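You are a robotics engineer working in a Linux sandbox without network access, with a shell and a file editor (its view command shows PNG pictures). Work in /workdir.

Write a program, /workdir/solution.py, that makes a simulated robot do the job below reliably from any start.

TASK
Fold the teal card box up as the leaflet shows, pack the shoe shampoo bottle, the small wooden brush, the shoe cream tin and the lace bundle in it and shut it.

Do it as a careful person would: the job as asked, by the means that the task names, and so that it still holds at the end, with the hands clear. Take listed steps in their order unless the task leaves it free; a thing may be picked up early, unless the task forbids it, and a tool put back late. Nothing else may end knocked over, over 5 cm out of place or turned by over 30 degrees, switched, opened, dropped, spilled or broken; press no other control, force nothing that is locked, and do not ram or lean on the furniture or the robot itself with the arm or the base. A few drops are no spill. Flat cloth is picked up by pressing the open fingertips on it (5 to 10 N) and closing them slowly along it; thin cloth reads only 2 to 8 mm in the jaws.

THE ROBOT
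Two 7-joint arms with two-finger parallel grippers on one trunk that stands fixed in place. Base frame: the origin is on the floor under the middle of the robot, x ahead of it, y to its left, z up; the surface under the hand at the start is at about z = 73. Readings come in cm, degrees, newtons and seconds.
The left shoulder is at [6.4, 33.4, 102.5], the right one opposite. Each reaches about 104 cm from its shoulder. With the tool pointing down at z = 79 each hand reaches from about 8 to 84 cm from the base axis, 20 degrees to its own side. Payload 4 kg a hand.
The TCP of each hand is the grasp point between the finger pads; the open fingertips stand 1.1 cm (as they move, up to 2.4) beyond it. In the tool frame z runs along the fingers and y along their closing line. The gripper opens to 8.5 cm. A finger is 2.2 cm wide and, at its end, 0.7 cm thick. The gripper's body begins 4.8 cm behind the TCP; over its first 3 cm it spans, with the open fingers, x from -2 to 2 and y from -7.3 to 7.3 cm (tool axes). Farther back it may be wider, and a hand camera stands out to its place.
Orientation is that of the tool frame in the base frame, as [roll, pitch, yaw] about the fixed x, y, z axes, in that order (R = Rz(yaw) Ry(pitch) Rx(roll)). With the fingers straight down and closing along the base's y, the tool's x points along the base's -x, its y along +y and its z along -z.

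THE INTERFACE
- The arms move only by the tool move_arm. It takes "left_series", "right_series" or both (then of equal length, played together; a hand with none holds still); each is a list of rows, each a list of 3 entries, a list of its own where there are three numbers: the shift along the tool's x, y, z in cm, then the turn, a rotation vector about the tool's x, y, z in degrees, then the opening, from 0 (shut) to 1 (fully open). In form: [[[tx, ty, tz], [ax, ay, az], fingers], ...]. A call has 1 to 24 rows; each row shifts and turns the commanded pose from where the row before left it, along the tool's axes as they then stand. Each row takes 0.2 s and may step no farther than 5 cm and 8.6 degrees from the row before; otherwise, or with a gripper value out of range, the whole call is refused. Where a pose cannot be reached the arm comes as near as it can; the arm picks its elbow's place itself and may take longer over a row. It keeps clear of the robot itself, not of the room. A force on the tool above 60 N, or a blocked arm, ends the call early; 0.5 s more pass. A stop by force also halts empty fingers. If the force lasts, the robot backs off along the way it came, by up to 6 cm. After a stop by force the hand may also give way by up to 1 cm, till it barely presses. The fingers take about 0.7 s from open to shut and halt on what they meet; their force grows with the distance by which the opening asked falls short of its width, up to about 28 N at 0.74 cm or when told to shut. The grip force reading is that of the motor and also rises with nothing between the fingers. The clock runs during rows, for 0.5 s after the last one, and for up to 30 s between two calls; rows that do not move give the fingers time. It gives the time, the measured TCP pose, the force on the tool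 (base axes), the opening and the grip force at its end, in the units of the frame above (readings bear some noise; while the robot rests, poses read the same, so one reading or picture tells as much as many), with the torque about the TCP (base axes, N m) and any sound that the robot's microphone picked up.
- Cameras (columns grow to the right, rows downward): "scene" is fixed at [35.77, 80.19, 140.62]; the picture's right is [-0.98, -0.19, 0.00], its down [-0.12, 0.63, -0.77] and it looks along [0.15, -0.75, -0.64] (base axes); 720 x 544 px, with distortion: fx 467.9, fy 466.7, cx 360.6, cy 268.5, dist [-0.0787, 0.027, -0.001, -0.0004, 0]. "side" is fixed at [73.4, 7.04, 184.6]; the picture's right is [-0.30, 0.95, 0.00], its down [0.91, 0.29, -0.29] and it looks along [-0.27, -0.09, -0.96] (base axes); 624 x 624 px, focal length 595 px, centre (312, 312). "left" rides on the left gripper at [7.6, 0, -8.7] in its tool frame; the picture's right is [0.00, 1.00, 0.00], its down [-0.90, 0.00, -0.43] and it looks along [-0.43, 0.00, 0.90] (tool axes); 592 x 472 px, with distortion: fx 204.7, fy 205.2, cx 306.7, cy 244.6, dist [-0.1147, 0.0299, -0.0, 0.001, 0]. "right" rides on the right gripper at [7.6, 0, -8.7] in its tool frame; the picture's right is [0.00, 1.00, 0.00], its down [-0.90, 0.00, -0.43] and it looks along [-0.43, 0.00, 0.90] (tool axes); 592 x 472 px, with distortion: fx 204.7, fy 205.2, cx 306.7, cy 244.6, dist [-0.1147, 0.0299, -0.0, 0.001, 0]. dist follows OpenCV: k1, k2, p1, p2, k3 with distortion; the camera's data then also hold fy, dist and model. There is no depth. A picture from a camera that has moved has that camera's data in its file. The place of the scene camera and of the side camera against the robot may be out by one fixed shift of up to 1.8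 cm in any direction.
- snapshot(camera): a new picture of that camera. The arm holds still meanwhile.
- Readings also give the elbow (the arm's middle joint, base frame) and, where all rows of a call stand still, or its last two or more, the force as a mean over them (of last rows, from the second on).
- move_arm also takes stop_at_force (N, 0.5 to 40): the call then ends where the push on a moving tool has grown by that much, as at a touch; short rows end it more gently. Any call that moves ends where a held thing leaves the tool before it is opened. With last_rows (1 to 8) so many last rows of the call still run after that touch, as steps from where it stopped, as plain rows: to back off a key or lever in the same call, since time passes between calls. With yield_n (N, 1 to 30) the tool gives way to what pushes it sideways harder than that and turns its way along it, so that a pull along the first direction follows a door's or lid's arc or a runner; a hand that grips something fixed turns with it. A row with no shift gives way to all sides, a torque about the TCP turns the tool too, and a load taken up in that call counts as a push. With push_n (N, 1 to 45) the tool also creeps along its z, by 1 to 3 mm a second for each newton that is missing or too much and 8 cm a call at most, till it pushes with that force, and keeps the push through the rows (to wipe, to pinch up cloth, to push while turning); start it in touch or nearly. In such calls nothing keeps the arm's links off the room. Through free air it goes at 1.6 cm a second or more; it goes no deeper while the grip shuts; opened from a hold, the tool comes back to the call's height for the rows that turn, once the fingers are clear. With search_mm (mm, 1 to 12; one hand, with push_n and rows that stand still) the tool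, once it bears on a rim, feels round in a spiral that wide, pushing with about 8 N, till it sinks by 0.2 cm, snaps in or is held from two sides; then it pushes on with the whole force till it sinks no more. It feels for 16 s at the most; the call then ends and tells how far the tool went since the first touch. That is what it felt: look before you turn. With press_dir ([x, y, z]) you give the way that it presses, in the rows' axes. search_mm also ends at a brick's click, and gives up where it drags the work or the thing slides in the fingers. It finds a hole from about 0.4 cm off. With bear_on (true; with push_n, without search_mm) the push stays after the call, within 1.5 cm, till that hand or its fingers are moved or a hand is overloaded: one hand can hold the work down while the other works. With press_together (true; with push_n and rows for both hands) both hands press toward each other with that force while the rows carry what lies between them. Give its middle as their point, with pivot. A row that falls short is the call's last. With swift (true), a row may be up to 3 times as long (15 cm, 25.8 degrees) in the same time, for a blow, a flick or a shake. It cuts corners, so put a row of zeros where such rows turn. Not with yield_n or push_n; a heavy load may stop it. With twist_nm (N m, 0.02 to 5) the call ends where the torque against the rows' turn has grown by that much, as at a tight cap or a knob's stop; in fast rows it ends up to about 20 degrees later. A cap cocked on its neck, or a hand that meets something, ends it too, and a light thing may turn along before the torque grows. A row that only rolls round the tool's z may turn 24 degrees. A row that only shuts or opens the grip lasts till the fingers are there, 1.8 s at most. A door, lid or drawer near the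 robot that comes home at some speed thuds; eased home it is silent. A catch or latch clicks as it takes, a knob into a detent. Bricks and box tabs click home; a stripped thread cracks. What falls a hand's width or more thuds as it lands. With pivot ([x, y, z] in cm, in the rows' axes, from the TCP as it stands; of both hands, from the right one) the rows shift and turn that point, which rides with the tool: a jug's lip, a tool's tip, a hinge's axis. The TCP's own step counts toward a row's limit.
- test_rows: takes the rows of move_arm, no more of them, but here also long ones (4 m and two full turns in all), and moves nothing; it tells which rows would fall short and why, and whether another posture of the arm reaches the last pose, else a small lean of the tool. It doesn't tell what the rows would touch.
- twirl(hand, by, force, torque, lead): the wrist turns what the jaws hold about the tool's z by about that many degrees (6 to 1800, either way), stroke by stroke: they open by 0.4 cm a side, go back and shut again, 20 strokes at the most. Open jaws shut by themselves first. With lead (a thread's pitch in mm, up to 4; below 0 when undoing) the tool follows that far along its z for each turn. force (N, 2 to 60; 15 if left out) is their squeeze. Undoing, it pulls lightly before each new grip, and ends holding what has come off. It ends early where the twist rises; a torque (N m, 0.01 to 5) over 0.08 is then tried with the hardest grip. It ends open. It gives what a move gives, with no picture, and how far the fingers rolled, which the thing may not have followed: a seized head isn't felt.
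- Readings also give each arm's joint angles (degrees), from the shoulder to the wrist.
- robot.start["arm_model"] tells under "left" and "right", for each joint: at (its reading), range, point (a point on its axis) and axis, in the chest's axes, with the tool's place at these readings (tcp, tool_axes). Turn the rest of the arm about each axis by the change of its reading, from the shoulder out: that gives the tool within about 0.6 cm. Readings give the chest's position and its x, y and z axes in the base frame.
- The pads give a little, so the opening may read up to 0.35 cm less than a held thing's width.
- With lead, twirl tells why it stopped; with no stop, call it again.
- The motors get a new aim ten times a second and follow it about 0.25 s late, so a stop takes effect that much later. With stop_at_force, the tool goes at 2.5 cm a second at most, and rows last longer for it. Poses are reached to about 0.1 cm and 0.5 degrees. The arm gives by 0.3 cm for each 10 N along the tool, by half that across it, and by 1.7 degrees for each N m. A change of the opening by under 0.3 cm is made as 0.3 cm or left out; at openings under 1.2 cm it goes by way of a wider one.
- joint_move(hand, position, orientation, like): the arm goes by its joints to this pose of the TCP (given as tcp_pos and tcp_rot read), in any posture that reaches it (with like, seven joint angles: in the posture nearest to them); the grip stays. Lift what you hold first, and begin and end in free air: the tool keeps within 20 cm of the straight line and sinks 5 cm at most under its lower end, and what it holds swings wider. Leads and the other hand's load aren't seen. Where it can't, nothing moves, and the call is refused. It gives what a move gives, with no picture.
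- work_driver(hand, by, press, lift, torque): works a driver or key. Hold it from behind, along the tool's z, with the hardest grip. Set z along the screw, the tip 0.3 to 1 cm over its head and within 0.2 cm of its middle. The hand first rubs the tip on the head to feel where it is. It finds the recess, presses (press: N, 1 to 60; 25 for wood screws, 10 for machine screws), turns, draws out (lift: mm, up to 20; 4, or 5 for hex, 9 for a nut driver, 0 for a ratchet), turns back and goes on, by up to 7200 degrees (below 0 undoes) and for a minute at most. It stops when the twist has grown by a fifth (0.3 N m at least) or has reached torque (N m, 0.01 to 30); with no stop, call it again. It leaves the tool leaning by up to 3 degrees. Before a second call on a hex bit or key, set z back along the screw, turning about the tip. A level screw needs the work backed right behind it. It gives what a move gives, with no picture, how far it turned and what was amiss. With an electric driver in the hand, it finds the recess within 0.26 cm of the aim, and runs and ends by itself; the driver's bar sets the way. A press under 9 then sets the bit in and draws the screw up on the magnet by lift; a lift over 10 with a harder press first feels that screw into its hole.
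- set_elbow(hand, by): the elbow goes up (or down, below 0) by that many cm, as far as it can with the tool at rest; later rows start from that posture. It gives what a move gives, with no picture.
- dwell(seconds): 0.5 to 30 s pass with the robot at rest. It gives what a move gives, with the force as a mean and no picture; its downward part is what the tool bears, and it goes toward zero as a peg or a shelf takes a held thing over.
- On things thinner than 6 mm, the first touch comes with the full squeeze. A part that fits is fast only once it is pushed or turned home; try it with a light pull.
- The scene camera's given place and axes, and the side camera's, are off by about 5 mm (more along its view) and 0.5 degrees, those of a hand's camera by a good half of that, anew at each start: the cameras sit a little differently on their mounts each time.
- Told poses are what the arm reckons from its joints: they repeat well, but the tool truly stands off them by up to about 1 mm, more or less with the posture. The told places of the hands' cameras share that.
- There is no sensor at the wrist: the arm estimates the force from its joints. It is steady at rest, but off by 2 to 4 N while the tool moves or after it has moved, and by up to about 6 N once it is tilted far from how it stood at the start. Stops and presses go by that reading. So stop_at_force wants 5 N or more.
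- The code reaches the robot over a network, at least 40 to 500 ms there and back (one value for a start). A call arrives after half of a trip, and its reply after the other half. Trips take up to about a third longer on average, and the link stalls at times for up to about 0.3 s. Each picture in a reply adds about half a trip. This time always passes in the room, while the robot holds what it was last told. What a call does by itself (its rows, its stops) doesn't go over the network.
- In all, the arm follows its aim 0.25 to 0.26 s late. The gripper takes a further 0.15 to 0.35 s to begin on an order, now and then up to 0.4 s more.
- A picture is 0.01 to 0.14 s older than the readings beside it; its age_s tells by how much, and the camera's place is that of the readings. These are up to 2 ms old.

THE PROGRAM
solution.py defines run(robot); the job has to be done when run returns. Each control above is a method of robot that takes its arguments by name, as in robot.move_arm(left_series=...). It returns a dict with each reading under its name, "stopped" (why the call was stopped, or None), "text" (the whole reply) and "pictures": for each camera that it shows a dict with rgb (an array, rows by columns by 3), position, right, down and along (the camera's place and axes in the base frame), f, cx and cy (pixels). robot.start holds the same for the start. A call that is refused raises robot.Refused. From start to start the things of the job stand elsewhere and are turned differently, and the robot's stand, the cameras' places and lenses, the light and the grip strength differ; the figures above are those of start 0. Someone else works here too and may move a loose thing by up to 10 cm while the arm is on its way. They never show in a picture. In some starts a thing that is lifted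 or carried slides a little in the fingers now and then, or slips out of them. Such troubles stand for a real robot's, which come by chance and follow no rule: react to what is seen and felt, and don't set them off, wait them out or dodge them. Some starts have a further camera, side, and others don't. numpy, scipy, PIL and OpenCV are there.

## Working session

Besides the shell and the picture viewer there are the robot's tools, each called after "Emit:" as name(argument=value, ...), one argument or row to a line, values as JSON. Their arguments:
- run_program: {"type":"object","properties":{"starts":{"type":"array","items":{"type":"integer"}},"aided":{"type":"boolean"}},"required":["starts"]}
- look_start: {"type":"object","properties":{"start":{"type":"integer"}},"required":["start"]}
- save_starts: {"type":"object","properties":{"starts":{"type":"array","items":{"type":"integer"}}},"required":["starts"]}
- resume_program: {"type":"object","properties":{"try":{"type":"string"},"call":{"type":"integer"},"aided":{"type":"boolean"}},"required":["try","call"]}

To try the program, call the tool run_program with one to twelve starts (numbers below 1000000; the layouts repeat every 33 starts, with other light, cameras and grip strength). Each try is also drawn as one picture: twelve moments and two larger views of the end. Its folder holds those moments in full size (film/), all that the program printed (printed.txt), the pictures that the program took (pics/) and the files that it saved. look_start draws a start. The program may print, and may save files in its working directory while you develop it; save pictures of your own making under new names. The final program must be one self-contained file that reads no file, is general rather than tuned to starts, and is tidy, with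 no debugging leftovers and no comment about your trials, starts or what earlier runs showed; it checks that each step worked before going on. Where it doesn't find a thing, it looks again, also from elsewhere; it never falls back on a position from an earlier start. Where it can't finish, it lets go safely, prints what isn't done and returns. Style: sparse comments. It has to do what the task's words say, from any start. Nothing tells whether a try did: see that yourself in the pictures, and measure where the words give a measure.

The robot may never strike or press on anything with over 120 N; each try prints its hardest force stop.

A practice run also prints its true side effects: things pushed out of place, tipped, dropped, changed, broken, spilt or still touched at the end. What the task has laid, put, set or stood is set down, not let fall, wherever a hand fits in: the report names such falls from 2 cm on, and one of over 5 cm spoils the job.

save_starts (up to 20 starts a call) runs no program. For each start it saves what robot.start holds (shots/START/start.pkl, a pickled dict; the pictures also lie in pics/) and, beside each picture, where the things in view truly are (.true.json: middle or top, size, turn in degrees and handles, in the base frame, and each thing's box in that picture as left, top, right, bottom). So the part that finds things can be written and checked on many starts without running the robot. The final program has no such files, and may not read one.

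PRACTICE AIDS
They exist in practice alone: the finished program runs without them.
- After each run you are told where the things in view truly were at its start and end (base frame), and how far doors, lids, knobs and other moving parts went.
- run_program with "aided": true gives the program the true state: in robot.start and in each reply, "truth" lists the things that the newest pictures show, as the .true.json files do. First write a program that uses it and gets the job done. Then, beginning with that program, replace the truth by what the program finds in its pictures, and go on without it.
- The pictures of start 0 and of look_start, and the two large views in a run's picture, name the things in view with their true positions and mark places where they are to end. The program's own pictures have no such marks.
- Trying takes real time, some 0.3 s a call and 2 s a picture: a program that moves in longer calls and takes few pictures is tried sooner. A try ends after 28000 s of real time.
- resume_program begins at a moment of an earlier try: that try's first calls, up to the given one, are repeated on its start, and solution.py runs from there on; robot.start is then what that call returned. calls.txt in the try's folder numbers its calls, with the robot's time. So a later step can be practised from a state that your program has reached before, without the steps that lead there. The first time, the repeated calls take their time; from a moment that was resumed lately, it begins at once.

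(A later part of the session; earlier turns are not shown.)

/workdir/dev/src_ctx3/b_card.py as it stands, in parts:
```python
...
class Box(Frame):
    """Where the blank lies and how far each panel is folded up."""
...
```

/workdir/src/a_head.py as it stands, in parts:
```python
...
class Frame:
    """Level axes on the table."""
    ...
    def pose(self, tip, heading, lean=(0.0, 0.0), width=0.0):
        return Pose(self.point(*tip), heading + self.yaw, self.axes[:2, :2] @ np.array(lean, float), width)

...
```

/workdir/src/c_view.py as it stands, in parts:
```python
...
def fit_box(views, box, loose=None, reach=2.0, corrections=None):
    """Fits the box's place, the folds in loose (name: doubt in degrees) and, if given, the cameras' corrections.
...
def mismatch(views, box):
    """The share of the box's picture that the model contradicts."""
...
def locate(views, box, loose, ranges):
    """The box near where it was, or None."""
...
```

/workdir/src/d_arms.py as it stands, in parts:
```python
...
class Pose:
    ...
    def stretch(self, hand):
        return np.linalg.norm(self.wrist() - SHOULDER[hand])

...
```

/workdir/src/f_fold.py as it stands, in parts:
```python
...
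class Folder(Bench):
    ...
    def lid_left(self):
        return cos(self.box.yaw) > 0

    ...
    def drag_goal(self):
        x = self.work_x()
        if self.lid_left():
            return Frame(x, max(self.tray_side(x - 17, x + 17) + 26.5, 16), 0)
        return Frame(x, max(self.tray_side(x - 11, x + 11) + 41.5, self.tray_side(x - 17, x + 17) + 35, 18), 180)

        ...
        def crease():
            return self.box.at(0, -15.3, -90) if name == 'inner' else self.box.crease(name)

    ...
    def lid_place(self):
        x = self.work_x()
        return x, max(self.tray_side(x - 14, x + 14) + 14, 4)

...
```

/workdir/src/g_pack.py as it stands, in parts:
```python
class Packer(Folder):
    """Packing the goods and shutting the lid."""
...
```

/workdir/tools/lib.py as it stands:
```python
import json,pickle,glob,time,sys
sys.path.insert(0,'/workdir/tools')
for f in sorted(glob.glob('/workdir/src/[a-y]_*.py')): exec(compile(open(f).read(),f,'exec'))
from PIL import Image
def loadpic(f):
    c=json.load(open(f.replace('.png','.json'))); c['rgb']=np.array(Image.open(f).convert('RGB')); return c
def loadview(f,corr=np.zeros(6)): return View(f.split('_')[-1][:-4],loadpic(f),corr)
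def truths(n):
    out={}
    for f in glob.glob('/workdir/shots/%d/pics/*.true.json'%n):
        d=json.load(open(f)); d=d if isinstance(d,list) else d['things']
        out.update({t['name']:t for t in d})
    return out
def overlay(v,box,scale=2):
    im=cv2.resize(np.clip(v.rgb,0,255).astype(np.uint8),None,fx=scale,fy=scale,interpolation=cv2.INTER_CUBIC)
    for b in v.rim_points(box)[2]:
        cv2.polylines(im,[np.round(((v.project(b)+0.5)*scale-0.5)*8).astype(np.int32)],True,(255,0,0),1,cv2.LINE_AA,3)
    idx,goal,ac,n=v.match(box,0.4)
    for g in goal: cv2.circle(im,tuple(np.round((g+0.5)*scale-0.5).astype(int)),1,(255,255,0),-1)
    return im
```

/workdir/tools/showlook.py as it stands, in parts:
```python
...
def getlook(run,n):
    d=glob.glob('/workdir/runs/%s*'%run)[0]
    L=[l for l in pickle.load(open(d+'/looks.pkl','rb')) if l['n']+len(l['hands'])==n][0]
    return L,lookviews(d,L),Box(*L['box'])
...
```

View /workdir/runs/042_start3/film.png

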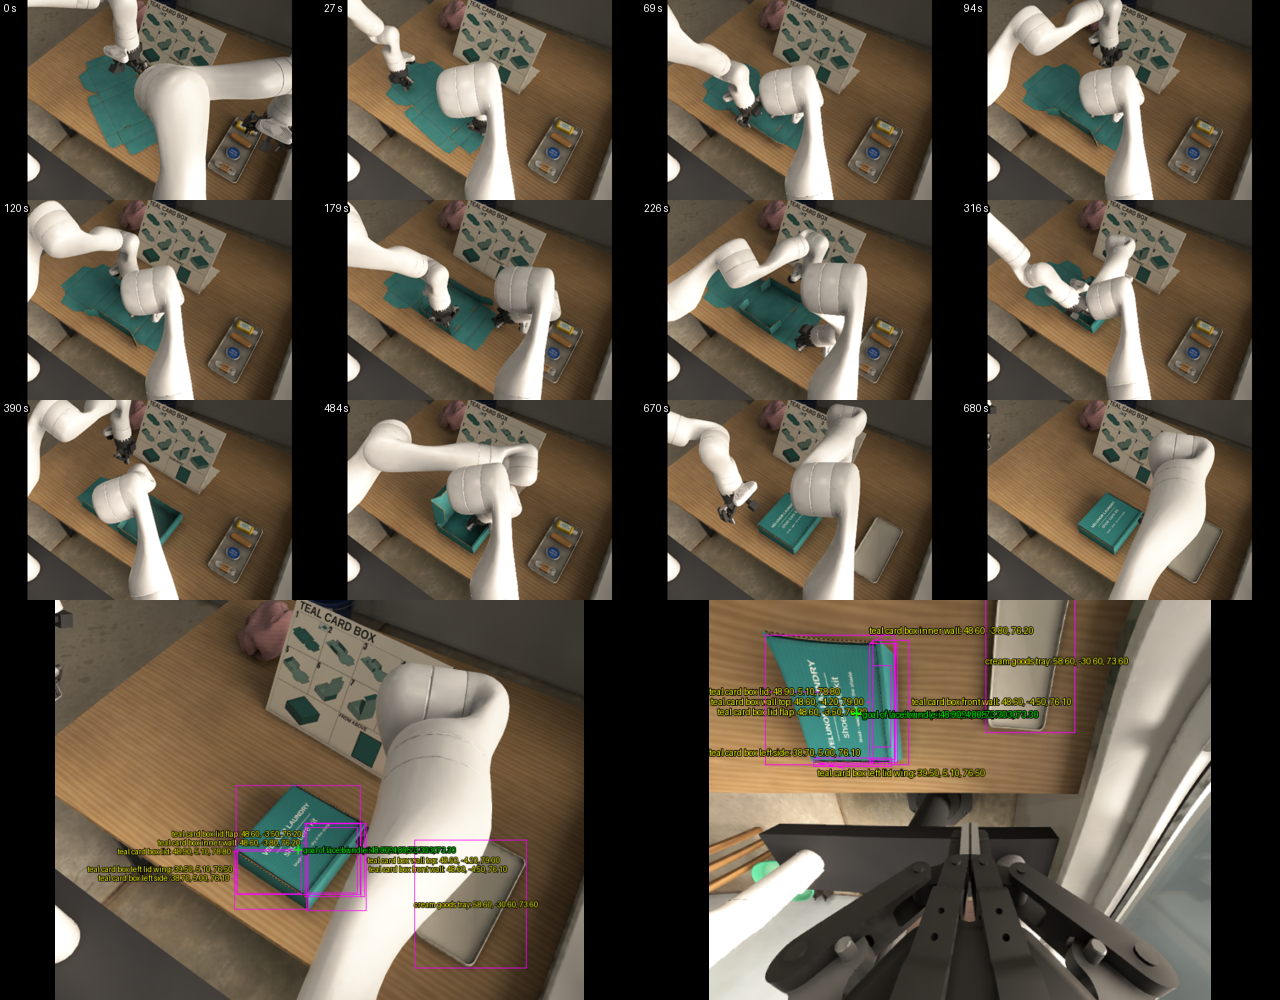

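```bash
cd /workdir; awk '/== fold a side/{f=1} f' runs/042_start15/trace.txt | grep -v "^[0-9]* [0-9]* bend_over\|stand:" | sed -E 's/ (seen|db|sh) [0-9.]+//g; s/ cpu0\.[0-9]//' | cut -c1-130 | head -75
```

```text
17 29 == fold a side up 0
18 35 fold_up:976 l(17.1 -1.1 10.00|-1 -4 1|w0.0) r(0.1 1.0 12.58|-2 -1 1|w0.0)
19 35 LOOK fold_up:976 l wr 0.006 err 0.12 0.07 0.3
20 37 hold:758 r(0.1 1.1 2.23|1 -1 0|w0.0)
21 38 hold:761 r(0.0 0.9 0.90|2 4 16|w0.0)
22 40 hold:761 r(-0.0 0.8 0.90|5 8 31|w0.0)
24 42 pry:890 l(17.0 -1.1 0.75|1 -3 3|w0.0)
25 44 pry:891 l(17.0 -1.1 0.04|1 -3 12|w0.0)
26 46 pry:893 l(15.9 -1.1 0.02|20 -4 12|w0.0) [50.1 26.7 73.1 y179 t0]
27 48 pry:895 l(15.5 -1.1 0.18|13 -3 -2|w0.0) RS=2 [50.5 26.7 73.1 y179 t0]
28 49 pry:904 l(15.0 -1.2 0.20|16 -5 -0|w0.0) [50.9 26.6 73.1 y179 t0]
29 50 pry:904 l(15.0 -1.2 0.29|17 -7 -1|w0.0)
30 53 pry:905 l(12.4 -1.1 3.49|2 -3 -0|w0.0) RS=0
31 55 withdraw:717 l(12.3 -1.1 3.40|2 -3 1|w0.0)
32 57 withdraw:717 l(12.3 -1.2 15.89|1 -3 1|w0.0)
33 59 withdraw:717 r(-0.9 1.1 0.94|-3 -0 3|w0.0)
34 61 withdraw:717 r(-0.9 1.1 16.03|-2 0 -3|w0.0)
35 64 inspect:729 r(12.3 46.8 22.03|1 -0 0|w0.0)
36 68 inspect:732 l(-7.1 8.9 18.94|1 -4 2|w8.5)
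38 70 inspect:734 l(5.9 8.9 18.98|-0 -4 -0|w8.5)
39 70 LOOK inspect:736 l wr 0.003 err -0.04 0.01 0.3
39 70 == fold a side up 1
40 74 fold_up:976 l(17.1 -1.1 9.99|1 -4 2|w0.0) r(0.1 1.0 12.59|-1 -1 0|w0.0)
41 74 LOOK fold_up:976 l wr 0.006 err 0.04 0.08 0.4
42 76 hold:758 r(0.2 1.0 2.20|-2 -0 -1|w0.0)
43 78 hold:761 r(0.0 0.9 0.91|1 5 16|w0.0)
44 80 hold:761 r(-0.0 0.8 0.90|5 9 28|w0.0) [51.2 26.7 73.1 y178 t0]
46 81 pry:890 l(17.0 -1.1 0.77|2 -3 1|w0.0)
47 82 pry:891 l(17.0 -1.1 0.03|1 -5 13|w0.0)
48 85 pry:893 l(15.8 -1.1 0.03|19 -6 11|w0.0) [51.9 26.8 73.1 y178 t0]
49 87 pry:895 l(15.5 -1.1 0.05|14 -6 -1|w0.0) [52.2 26.8 73.1 y178 t0]
50 88 pry:904 l(15.1 -1.2 0.17|15 -6 -1|w0.0) [52.5 26.8 73.1 y178 t0]
51 89 pry:904 l(14.8 -1.1 0.24|16 -4 1|w0.0) RS=2 [52.8 26.7 73.1 y178 t0]
52 92 pry:905 l(12.4 -1.1 3.48|4 -2 -1|w0.0) RS=0
53 94 withdraw:717 l(12.4 -1.1 3.47|3 -3 -0|w0.0)
54 96 withdraw:717 l(12.3 -1.1 15.88|2 -2 1|w0.0)
55 98 withdraw:717 r(-0.9 1.1 0.94|-1 -2 2|w0.0)
56 100 withdraw:717 r(-0.9 1.1 15.93|-2 0 -0|w0.0)
57 104 inspect:729 r(13.2 47.3 22.05|-1 -1 -0|w0.0)
58 107 inspect:732 l(-7.2 8.8 18.88|2 -3 1|w8.5)
60 109 inspect:734 l(5.8 9.1 18.88|0 -2 1|w8.5)
61 109 LOOK inspect:736 l wr 0.004 err -0.03 0.01 -0.3
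61 109 == fold a side up 2
62 113 fold_up:976 l(17.0 -1.0 9.90|1 -2 1|w0.0) r(0.2 1.0 12.61|-2 -1 -1|w0.0)
63 113 LOOK fold_up:976 l wr 0.006 err 0.09 0.06 -0.1
64 115 hold:758 r(0.2 1.1 2.14|-2 -1 0|w0.0)
65 117 hold:761 r(0.1 0.9 0.90|1 3 15|w0.0)
66 118 hold:761 r(-0.0 0.8 0.88|6 9 29|w0.0)
68 120 pry:890 l(17.1 -0.9 0.68|0 -2 1|w0.0)
69 122 pry:891 l(17.1 -1.0 0.05|2 -3 12|w0.0)
70 124 pry:893 l(15.9 -1.0 0.05|20 -4 15|w0.0) [53.7 27.0 73.1 y177 t0]
71 126 pry:895 l(15.5 -1.1 0.04|15 -6 -1|w0.0) [54.0 27.0 73.1 y177 t0]
72 127 pry:904 l(15.2 -1.1 0.16|15 -6 0|w0.0) [54.3 26.9 73.1 y177 t0]
73 128 pry:904 l(14.9 -1.0 0.15|16 -6 0|w0.0) [54.6 26.9 73.1 y177 t0]
74 131 pry:905 l(12.5 -1.0 3.45|2 -3 -0|w0.0)
75 133 withdraw:717 l(12.5 -0.9 3.35|3 -3 -0|w0.0)
76 135 withdraw:717 l(12.5 -1.0 15.86|2 -3 0|w0.0)
77 136 withdraw:717 r(-1.0 1.1 1.00|-4 -1 2|w0.0)
78 138 withdraw:717 r(-0.9 1.1 15.92|-2 -1 -1|w0.0)
79 142 inspect:729 r(14.3 47.7 21.99|-1 -1 0|w0.0)
80 146 inspect:732 l(-7.3 8.7 18.87|1 -3 0|w8.5)
82 148 inspect:734 l(5.7 9.1 18.89|-1 -4 1|w8.5)
83 148 LOOK inspect:736 l wr 0.004 err 0.03 -0.01 -0.0
83 148 == fold a side up 3
84 152 fold_up:976 l(17.1 -1.1 9.94|0 -2 1|w0.0) r(0.1 1.0 12.48|-2 1 1|w0.0)
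85 152 LOOK fold_up:976 l wr 0.006 err 0.14 0.04 0.1
86 154 hold:758 r(0.1 1.1 2.10|-3 -0 -1|w0.0)
87 156 hold:761 r(-0.0 0.9 0.91|2 5 15|w0.0)
88 157 hold:761 r(-0.1 0.8 0.90|6 9 27|w0.0)
90 160 pry:890 l(17.0 -1.0 0.67|2 -2 1|w0.0)
91 161 pry:891 l(17.0 -1.1 0.04|3 -4 12|w0.0)
92 163 pry:893 l(16.0 -1.1 0.03|22 -5 20|w0.0) [55.3 27.1 73.1 y177 t0]
93 165 pry:895 l(15.5 -1.1 0.03|15 -6 4|w0.0) [55.8 27.1 73.1 y177 t0]
94 166 pry:904 l(15.2 -1.1 0.04|14 -4 1|w0.0) [56.1 27.0 73.1 y176 t0]
95 168 pry:904 l(14.9 -1.1 0.08|17 -5 2|w0.0)
```

```bash
cd /workdir; grep -E "==|!" runs/042_start15/trace.txt | cut -c1-100 | tail -12;  awk '/== lock the front wall 0/{f=1} f' runs/042_start15/trace.txt | grep -v "pry:\|stand:" | sed -E 's/ (seen|db|sh) [0-9.]+//g; s/ cpu0\.[0-9]//' | cut -c1-130 | head -24; grep -E "pry|hold" runs/042_start3/trace.txt | cut -c1-100 | sed -n '1,10p;29,38p'
```

```text
17 29 == fold a side up 0
39 70 == fold a side up 1
61 109 == fold a side up 2
83 148 == fold a side up 3
111 201 == fold a side up 0
139 253 == fold an ear in 0
155 290 == fold an ear in 0
166 318 == fold an ear in 0
181 350 == fold an ear in 0
192 377 == lock the front wall 0
222 438   ! right hand out of reach, approached as far as the arm can: row 7 (row 7: the arm would m
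231 456 == lock the front wall 1
192 377 == lock the front wall 0
193 381 roll_front:1044 l(-0.0 -22.7 9.84|1 -3 1|w0.0) r(0.1 3.0 13.28|-2 0 0|w0.0)
194 381 LOOK roll_front:1044 l wr 0.003 err 0.15 -0.14 -0.2
195 383 hold:758 r(0.1 3.1 1.85|-3 -1 0|w0.0)
196 385 hold:761 r(-0.0 2.8 0.45|1 1 11|w0.0)
197 386 hold:761 r(-0.1 2.8 0.47|4 8 28|w0.0)
211 411 roll_front:1048 l(-0.1 -13.2 8.19|2 -5 -4|w0.3) RS=88 rfe=85 FW=50 WT=3 IW=37
212 413 roll_front:1049 l(-0.2 -12.4 8.28|0 -5 2|w2.0) FW=48 IW=43
213 417 roll_front:1050 l(-0.2 -3.7 6.33|3 -2 4|w2.0) lfe=90 rfe=90 FW=90 WT=12 IW=85
214 419 roll_front:1052 l(-0.1 -11.3 12.78|1 -3 1|w2.0) lfe=88 rfe=87 FW=45 WT=1 IW=41
215 422 roll_front:1054 l(-0.1 -18.8 6.67|4 -3 0|w5.5)
217 430 roll_front:1055 l(-0.2 -7.4 3.96|2 -5 4|w4.0) lfe=90 rfe=90 FW=90 WT=11 IW=116
218 431 roll_front:1059 l(-0.3 -7.6 2.60|2 -4 7|w3.6) IW=131
219 433 roll_front:1059 l(-0.3 -8.0 2.07|4 -2 10|w2.6) WT=26 IW=129
220 434 roll_front:1059 l(-0.3 -8.5 1.78|0 0 5|w1.7) WT=43 IW=125
221 436 roll_front:1063 l(-1.7 -8.7 1.64|7 -3 2|w1.5) WT=51 IW=122 [57.3 28.0 73.1 y175 t0]
222 438   ! right hand out of reach, approached as far as the arm can: row 7 (row 7: the arm would meet the other arm; short by 3.
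222 438 roll_front:1066 r(4.1 -5.8 13.28|-2 0 -2|w0.0) [57.9 28.0 73.2 y176 t0]
223 440 withdraw:717 l(-2.4 -8.8 1.96|1 -3 2|w6.0) lfe=88 rfe=88 FW=69 WT=28 IW=82 [58.2 28.3 73.1 y176 t0]
224 443 withdraw:717 l(-2.3 -8.7 15.75|0 -4 -1|w6.0) FW=52 IW=72 [58.2 27.2 73.2 y176 t0]
225 444 withdraw:717 r(4.0 -5.8 13.32|-2 0 -2|w0.0)
226 446 withdraw:717 r(4.0 -5.8 16.13|-1 -0 0|w0.0)
227 450 inspect:729 r(15.7 49.2 21.94|-1 0 -0|w0.0)
228 454 inspect:732 l(-7.8 8.4 18.72|1 -4 1|w8.3)
29 44 hold:758 r(-0.0 -0.9 2.21|2 0 -1|w0.0)
30 46 hold:761 r(0.0 -0.8 0.91|-1 -5 17|w0.0)
31 47 hold:761 r(0.1 -0.8 0.90|-5 -10 31|w0.0)
33 50 pry:890 l(-17.0 1.1 0.79|1 1 1|w0.0)
34 51 pry:891 l(-17.0 1.1 0.06|-1 0 11|w0.0)
35 53 pry:893 l(-15.8 1.2 0.03|-19 1 12|w0.0) [50.0 16.4 73.1 y-2 t0]
36 54 pry:895 l(-15.5 1.3 0.18|-13 2 -1|w0.0) [50.3 16.4 73.1 y-2 t0]
37 56 pry:904 l(-15.2 1.3 0.27|-16 2 0|w0.0) LS=2 [50.6 16.4 73.1 y-2 t0]
38 57 pry:904 l(-14.9 1.3 0.29|-17 2 0|w0.0)
39 60 pry:905 l(-13.7 1.3 3.49|-18 4 6|w0.0) LS=37
138 255 hold:761 l(0.1 3.0 0.47|-7 5 30|w0.0)
140 256 pry:890 r(-0.1 -22.4 0.77|-1 0 0|w0.0)
141 257 pry:891 r(-0.1 -22.3 0.02|-1 -0 3|w0.0)
142 259 pry:893 r(0.1 -21.3 0.01|-1 -20 7|w0.0) [51.4 17.2 73.1 y-4 t0]
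143 261 pry:895 r(0.1 -21.3 0.15|2 -17 -1|w0.0)
144 264 pry:905 r(0.1 -19.8 3.87|-1 -17 9|w0.0) WT=14 IW=29
145 265 pry:908 r(-0.1 -23.0 3.46|-0 -0 -0|w0.0) WT=-1 IW=9
165 306 hold:758 l(-5.0 -8.6 7.62|-0 2 1|w0.0) WT=47
167 310 hold:761 l(-4.9 -8.7 6.60|-7 5 37|w0.0) WT=72 IW=101
186 346 hold:758 r(0.1 23.5 2.22|2 -0 -2|w0.0)
```

View /workdir/runs/042_start15/film.png

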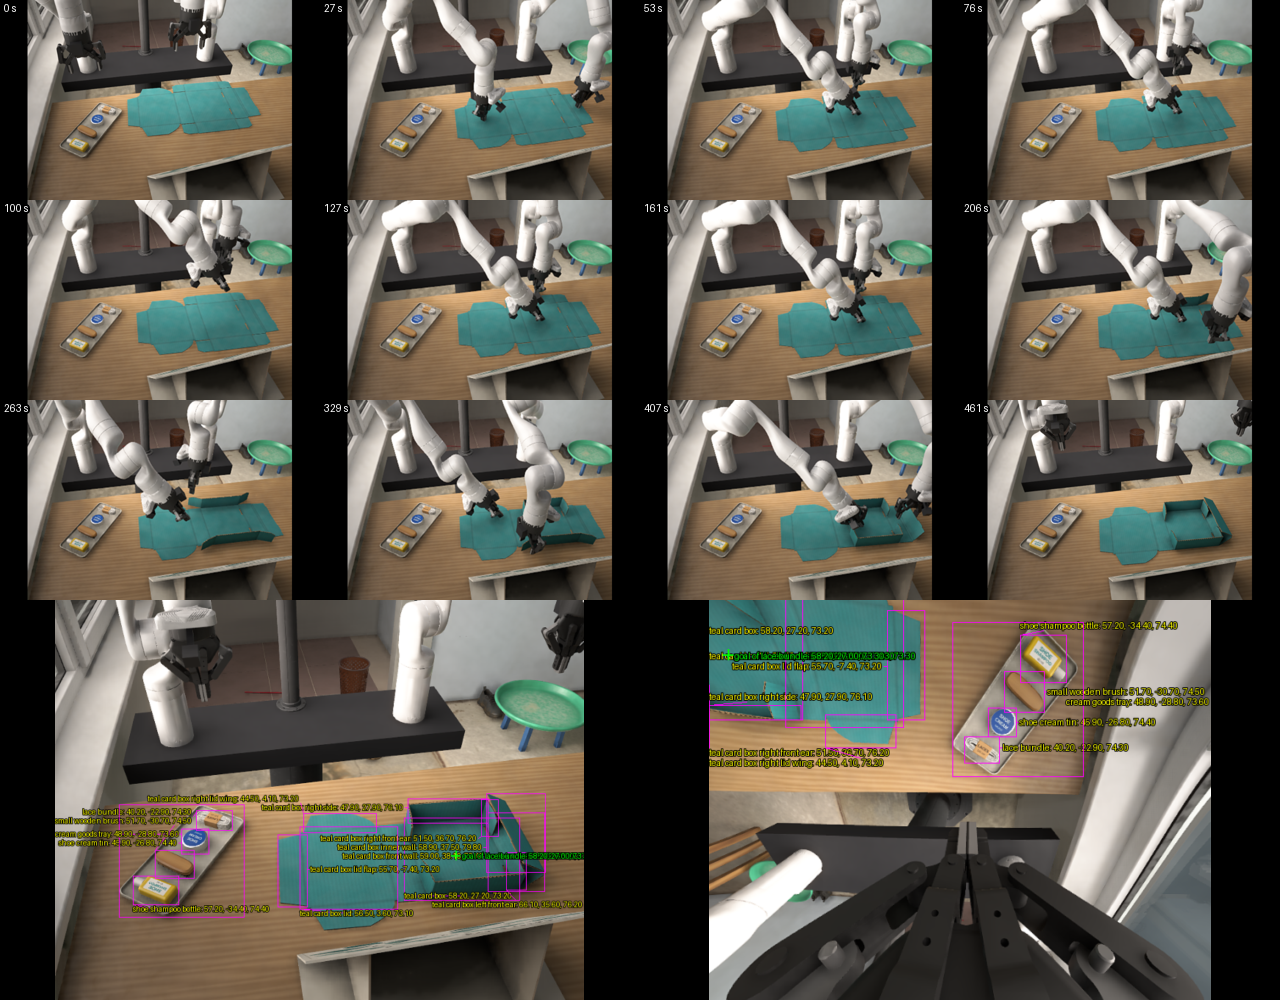

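```bash
cd /workdir; cat > /tmp/a.py <<'E'
exec(open('/workdir/tools/lib.py').read())
E={**dict.fromkeys(range(33),39.2),**dict.fromkeys((0,3,5,15,25,28),29.2),**dict.fromkeys((4,11,13,22,24),34.2),**dict.fromkeys((1,2,8,14,20,21,23,26,27),44.2)}
for n in range(33):
    T=truths(n); j=Packer.__new__(Packer); t=T['cream goods tray']; b=T['teal card box']
    j.tray=Frame(*t['centre'][:2],t['yaw']+90); j.edge=E[n]; j.box=Box(*b['centre'][:2],b['yaw'])
    g=j.drag_goal(); j.box=Box(*g.origin[:2],g.yaw); sign=1 if j.lid_left() else -1; c=j.box.crease('front')
    r=c.pose((-0.6,-5*sign,6.1),90*sign,(-20,-20*sign)); h='left' if sign>0 else 'right'
    print(n,'AB'[sign<0],'%.0f %.0f'%tuple(g.origin[:2]),'ridge %.0f'%r.stretch(h),'lid y %.0f'%j.lid_place()[1],end=' | ' if n%3<2 else '\n')
E
python3 /tmp/a.py; grep -n "elbow" runs/042_start15/calls.txt | head -3; sed -n '220,223p' runs/042_start15/calls.txt | cut -c1-200
```

```text
0 A 48 16 ridge 30 lid y 4 | 1 A 56 19 ridge 35 lid y 7 | 2 B 56 27 ridge 67 lid y 4
3 A 48 16 ridge 30 lid y 4 | 4 A 53 18 ridge 34 lid y 5 | 5 B 48 23 ridge 60 lid y 4
6 B 50 24 ridge 62 lid y 4 | 7 A 50 16 ridge 32 lid y 4 | 8 A 56 16 ridge 37 lid y 4
9 A 50 16 ridge 32 lid y 4 | 220 434.0 s move_arm
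221 436.1 s move_arm
222 438.2 s move_arm
223 440.3 s move_armTraceback (most recent call last):
  File "/tmp/a.py", line 4, in <module>
    T=truths(n); j=Packer.__new__(Packer); t=T['cream goods tray']; b=T['teal card box']
                                             ~^^^^^^^^^^^^^^^^^^^^
KeyError: 'cream goods tray'
```

```bash
cd /workdir; sed -i "s/t=T\['cream goods tray'\]/t=T.get('cream goods tray') or dict(centre=(np.array(T['small wooden brush']['centre'])+T['shoe cream tin']['centre'])\/2,yaw=T['shoe cream tin']['yaw'])/" /tmp/a.py; python3 /tmp/a.py
```

```text
0 A 48 16 ridge 30 lid y 4 | 1 A 56 19 ridge 35 lid y 7 | 2 B 56 27 ridge 67 lid y 4
3 A 48 16 ridge 30 lid y 4 | 4 A 53 18 ridge 34 lid y 5 | 5 B 48 23 ridge 60 lid y 4
6 B 50 24 ridge 62 lid y 4 | 7 A 50 16 ridge 32 lid y 4 | 8 A 56 16 ridge 37 lid y 4
9 A 50 16 ridge 32 lid y 4 | 10 B 50 18 ridge 57 lid y 4 | 11 B 53 25 ridge 64 lid y 4
12 B 50 20 ridge 58 lid y 4 | 13 B 53 30 ridge 68 lid y 4 | 14 A 56 16 ridge 36 lid y 4
15 B 48 26 ridge 62 lid y 4 | 16 B 50 19 ridge 57 lid y 4 | 17 B 50 25 ridge 62 lid y 4
18 B 50 18 ridge 57 lid y 4 | 19 B 50 24 ridge 62 lid y 4 | 20 B 56 20 ridge 61 lid y 4
21 B 56 25 ridge 65 lid y 4 | 22 B 53 18 ridge 58 lid y 4 | 23 A 56 16 ridge 37 lid y 4
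24 A 53 16 ridge 34 lid y 4 | 25 A 48 16 ridge 30 lid y 4 | 26 B 56 18 ridge 59 lid y 4
27 B 56 18 ridge 59 lid y 4 | 28 B 48 19 ridge 57 lid y 4 | 29 B 50 18 ridge 57 lid y 4
30 B 50 19 ridge 58 lid y 4 | 31 A 50 16 ridge 32 lid y 4 | 32 B 50 18 ridge 57 lid y 4
```

```bash
cd /workdir; cat > /tmp/a.py <<'E'
exec(open('/workdir/tools/showlook.py').read())
L,vs,b=getlook('042_start3',361)
loose={k:3.0 for k,v in b.folds.items() if v and k not in('front','top','inner')}; loose.update(lid=15.,back=15.)
f=locate(vs,b,loose,L['k']['ranges']); print({k:round(f.folds[k],1) for k in('back','lid','flap')},{k:round(f.fold_doubt[k],1) for k in('back','lid')},f.seen,f.wrong)
for lid in (70,80,85,90):
  for back in (80,85,90):
    g=Box(*f.origin[:2],f.yaw,{**f.folds,'lid':lid,'back':back}); g=fit_box(vs,g,{},1.0); print(lid,back,'%.3f %.0f'%(mismatch(vs,g),g.seen),end=' | ')
Image.fromarray(np.hstack([overlay(v,f,2)[:620,100:900] for v in vs])).save('/workdir/view/s.png')
E
python3 /tmp/a.py
```

```text
{'back': np.float64(85.6), 'lid': np.float64(93.1), 'flap': np.float64(88.0)} {'back': np.float64(0.4), 'lid': np.float64(0.4)} 127.2 0.011534387382792577
70 80 0.164 74 | 70 85 0.146 102 | 70 90 0.136 75 | 80 80 0.143 68 | 80 85 0.117 107 | 80 90 0.090 73 | 85 80 0.124 75 | 85 85 0.087 109 | 85 90 0.048 81 | 90 80 0.095 80 | 90 85 0.042 102 | 90 90 0.019 94 | 
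```

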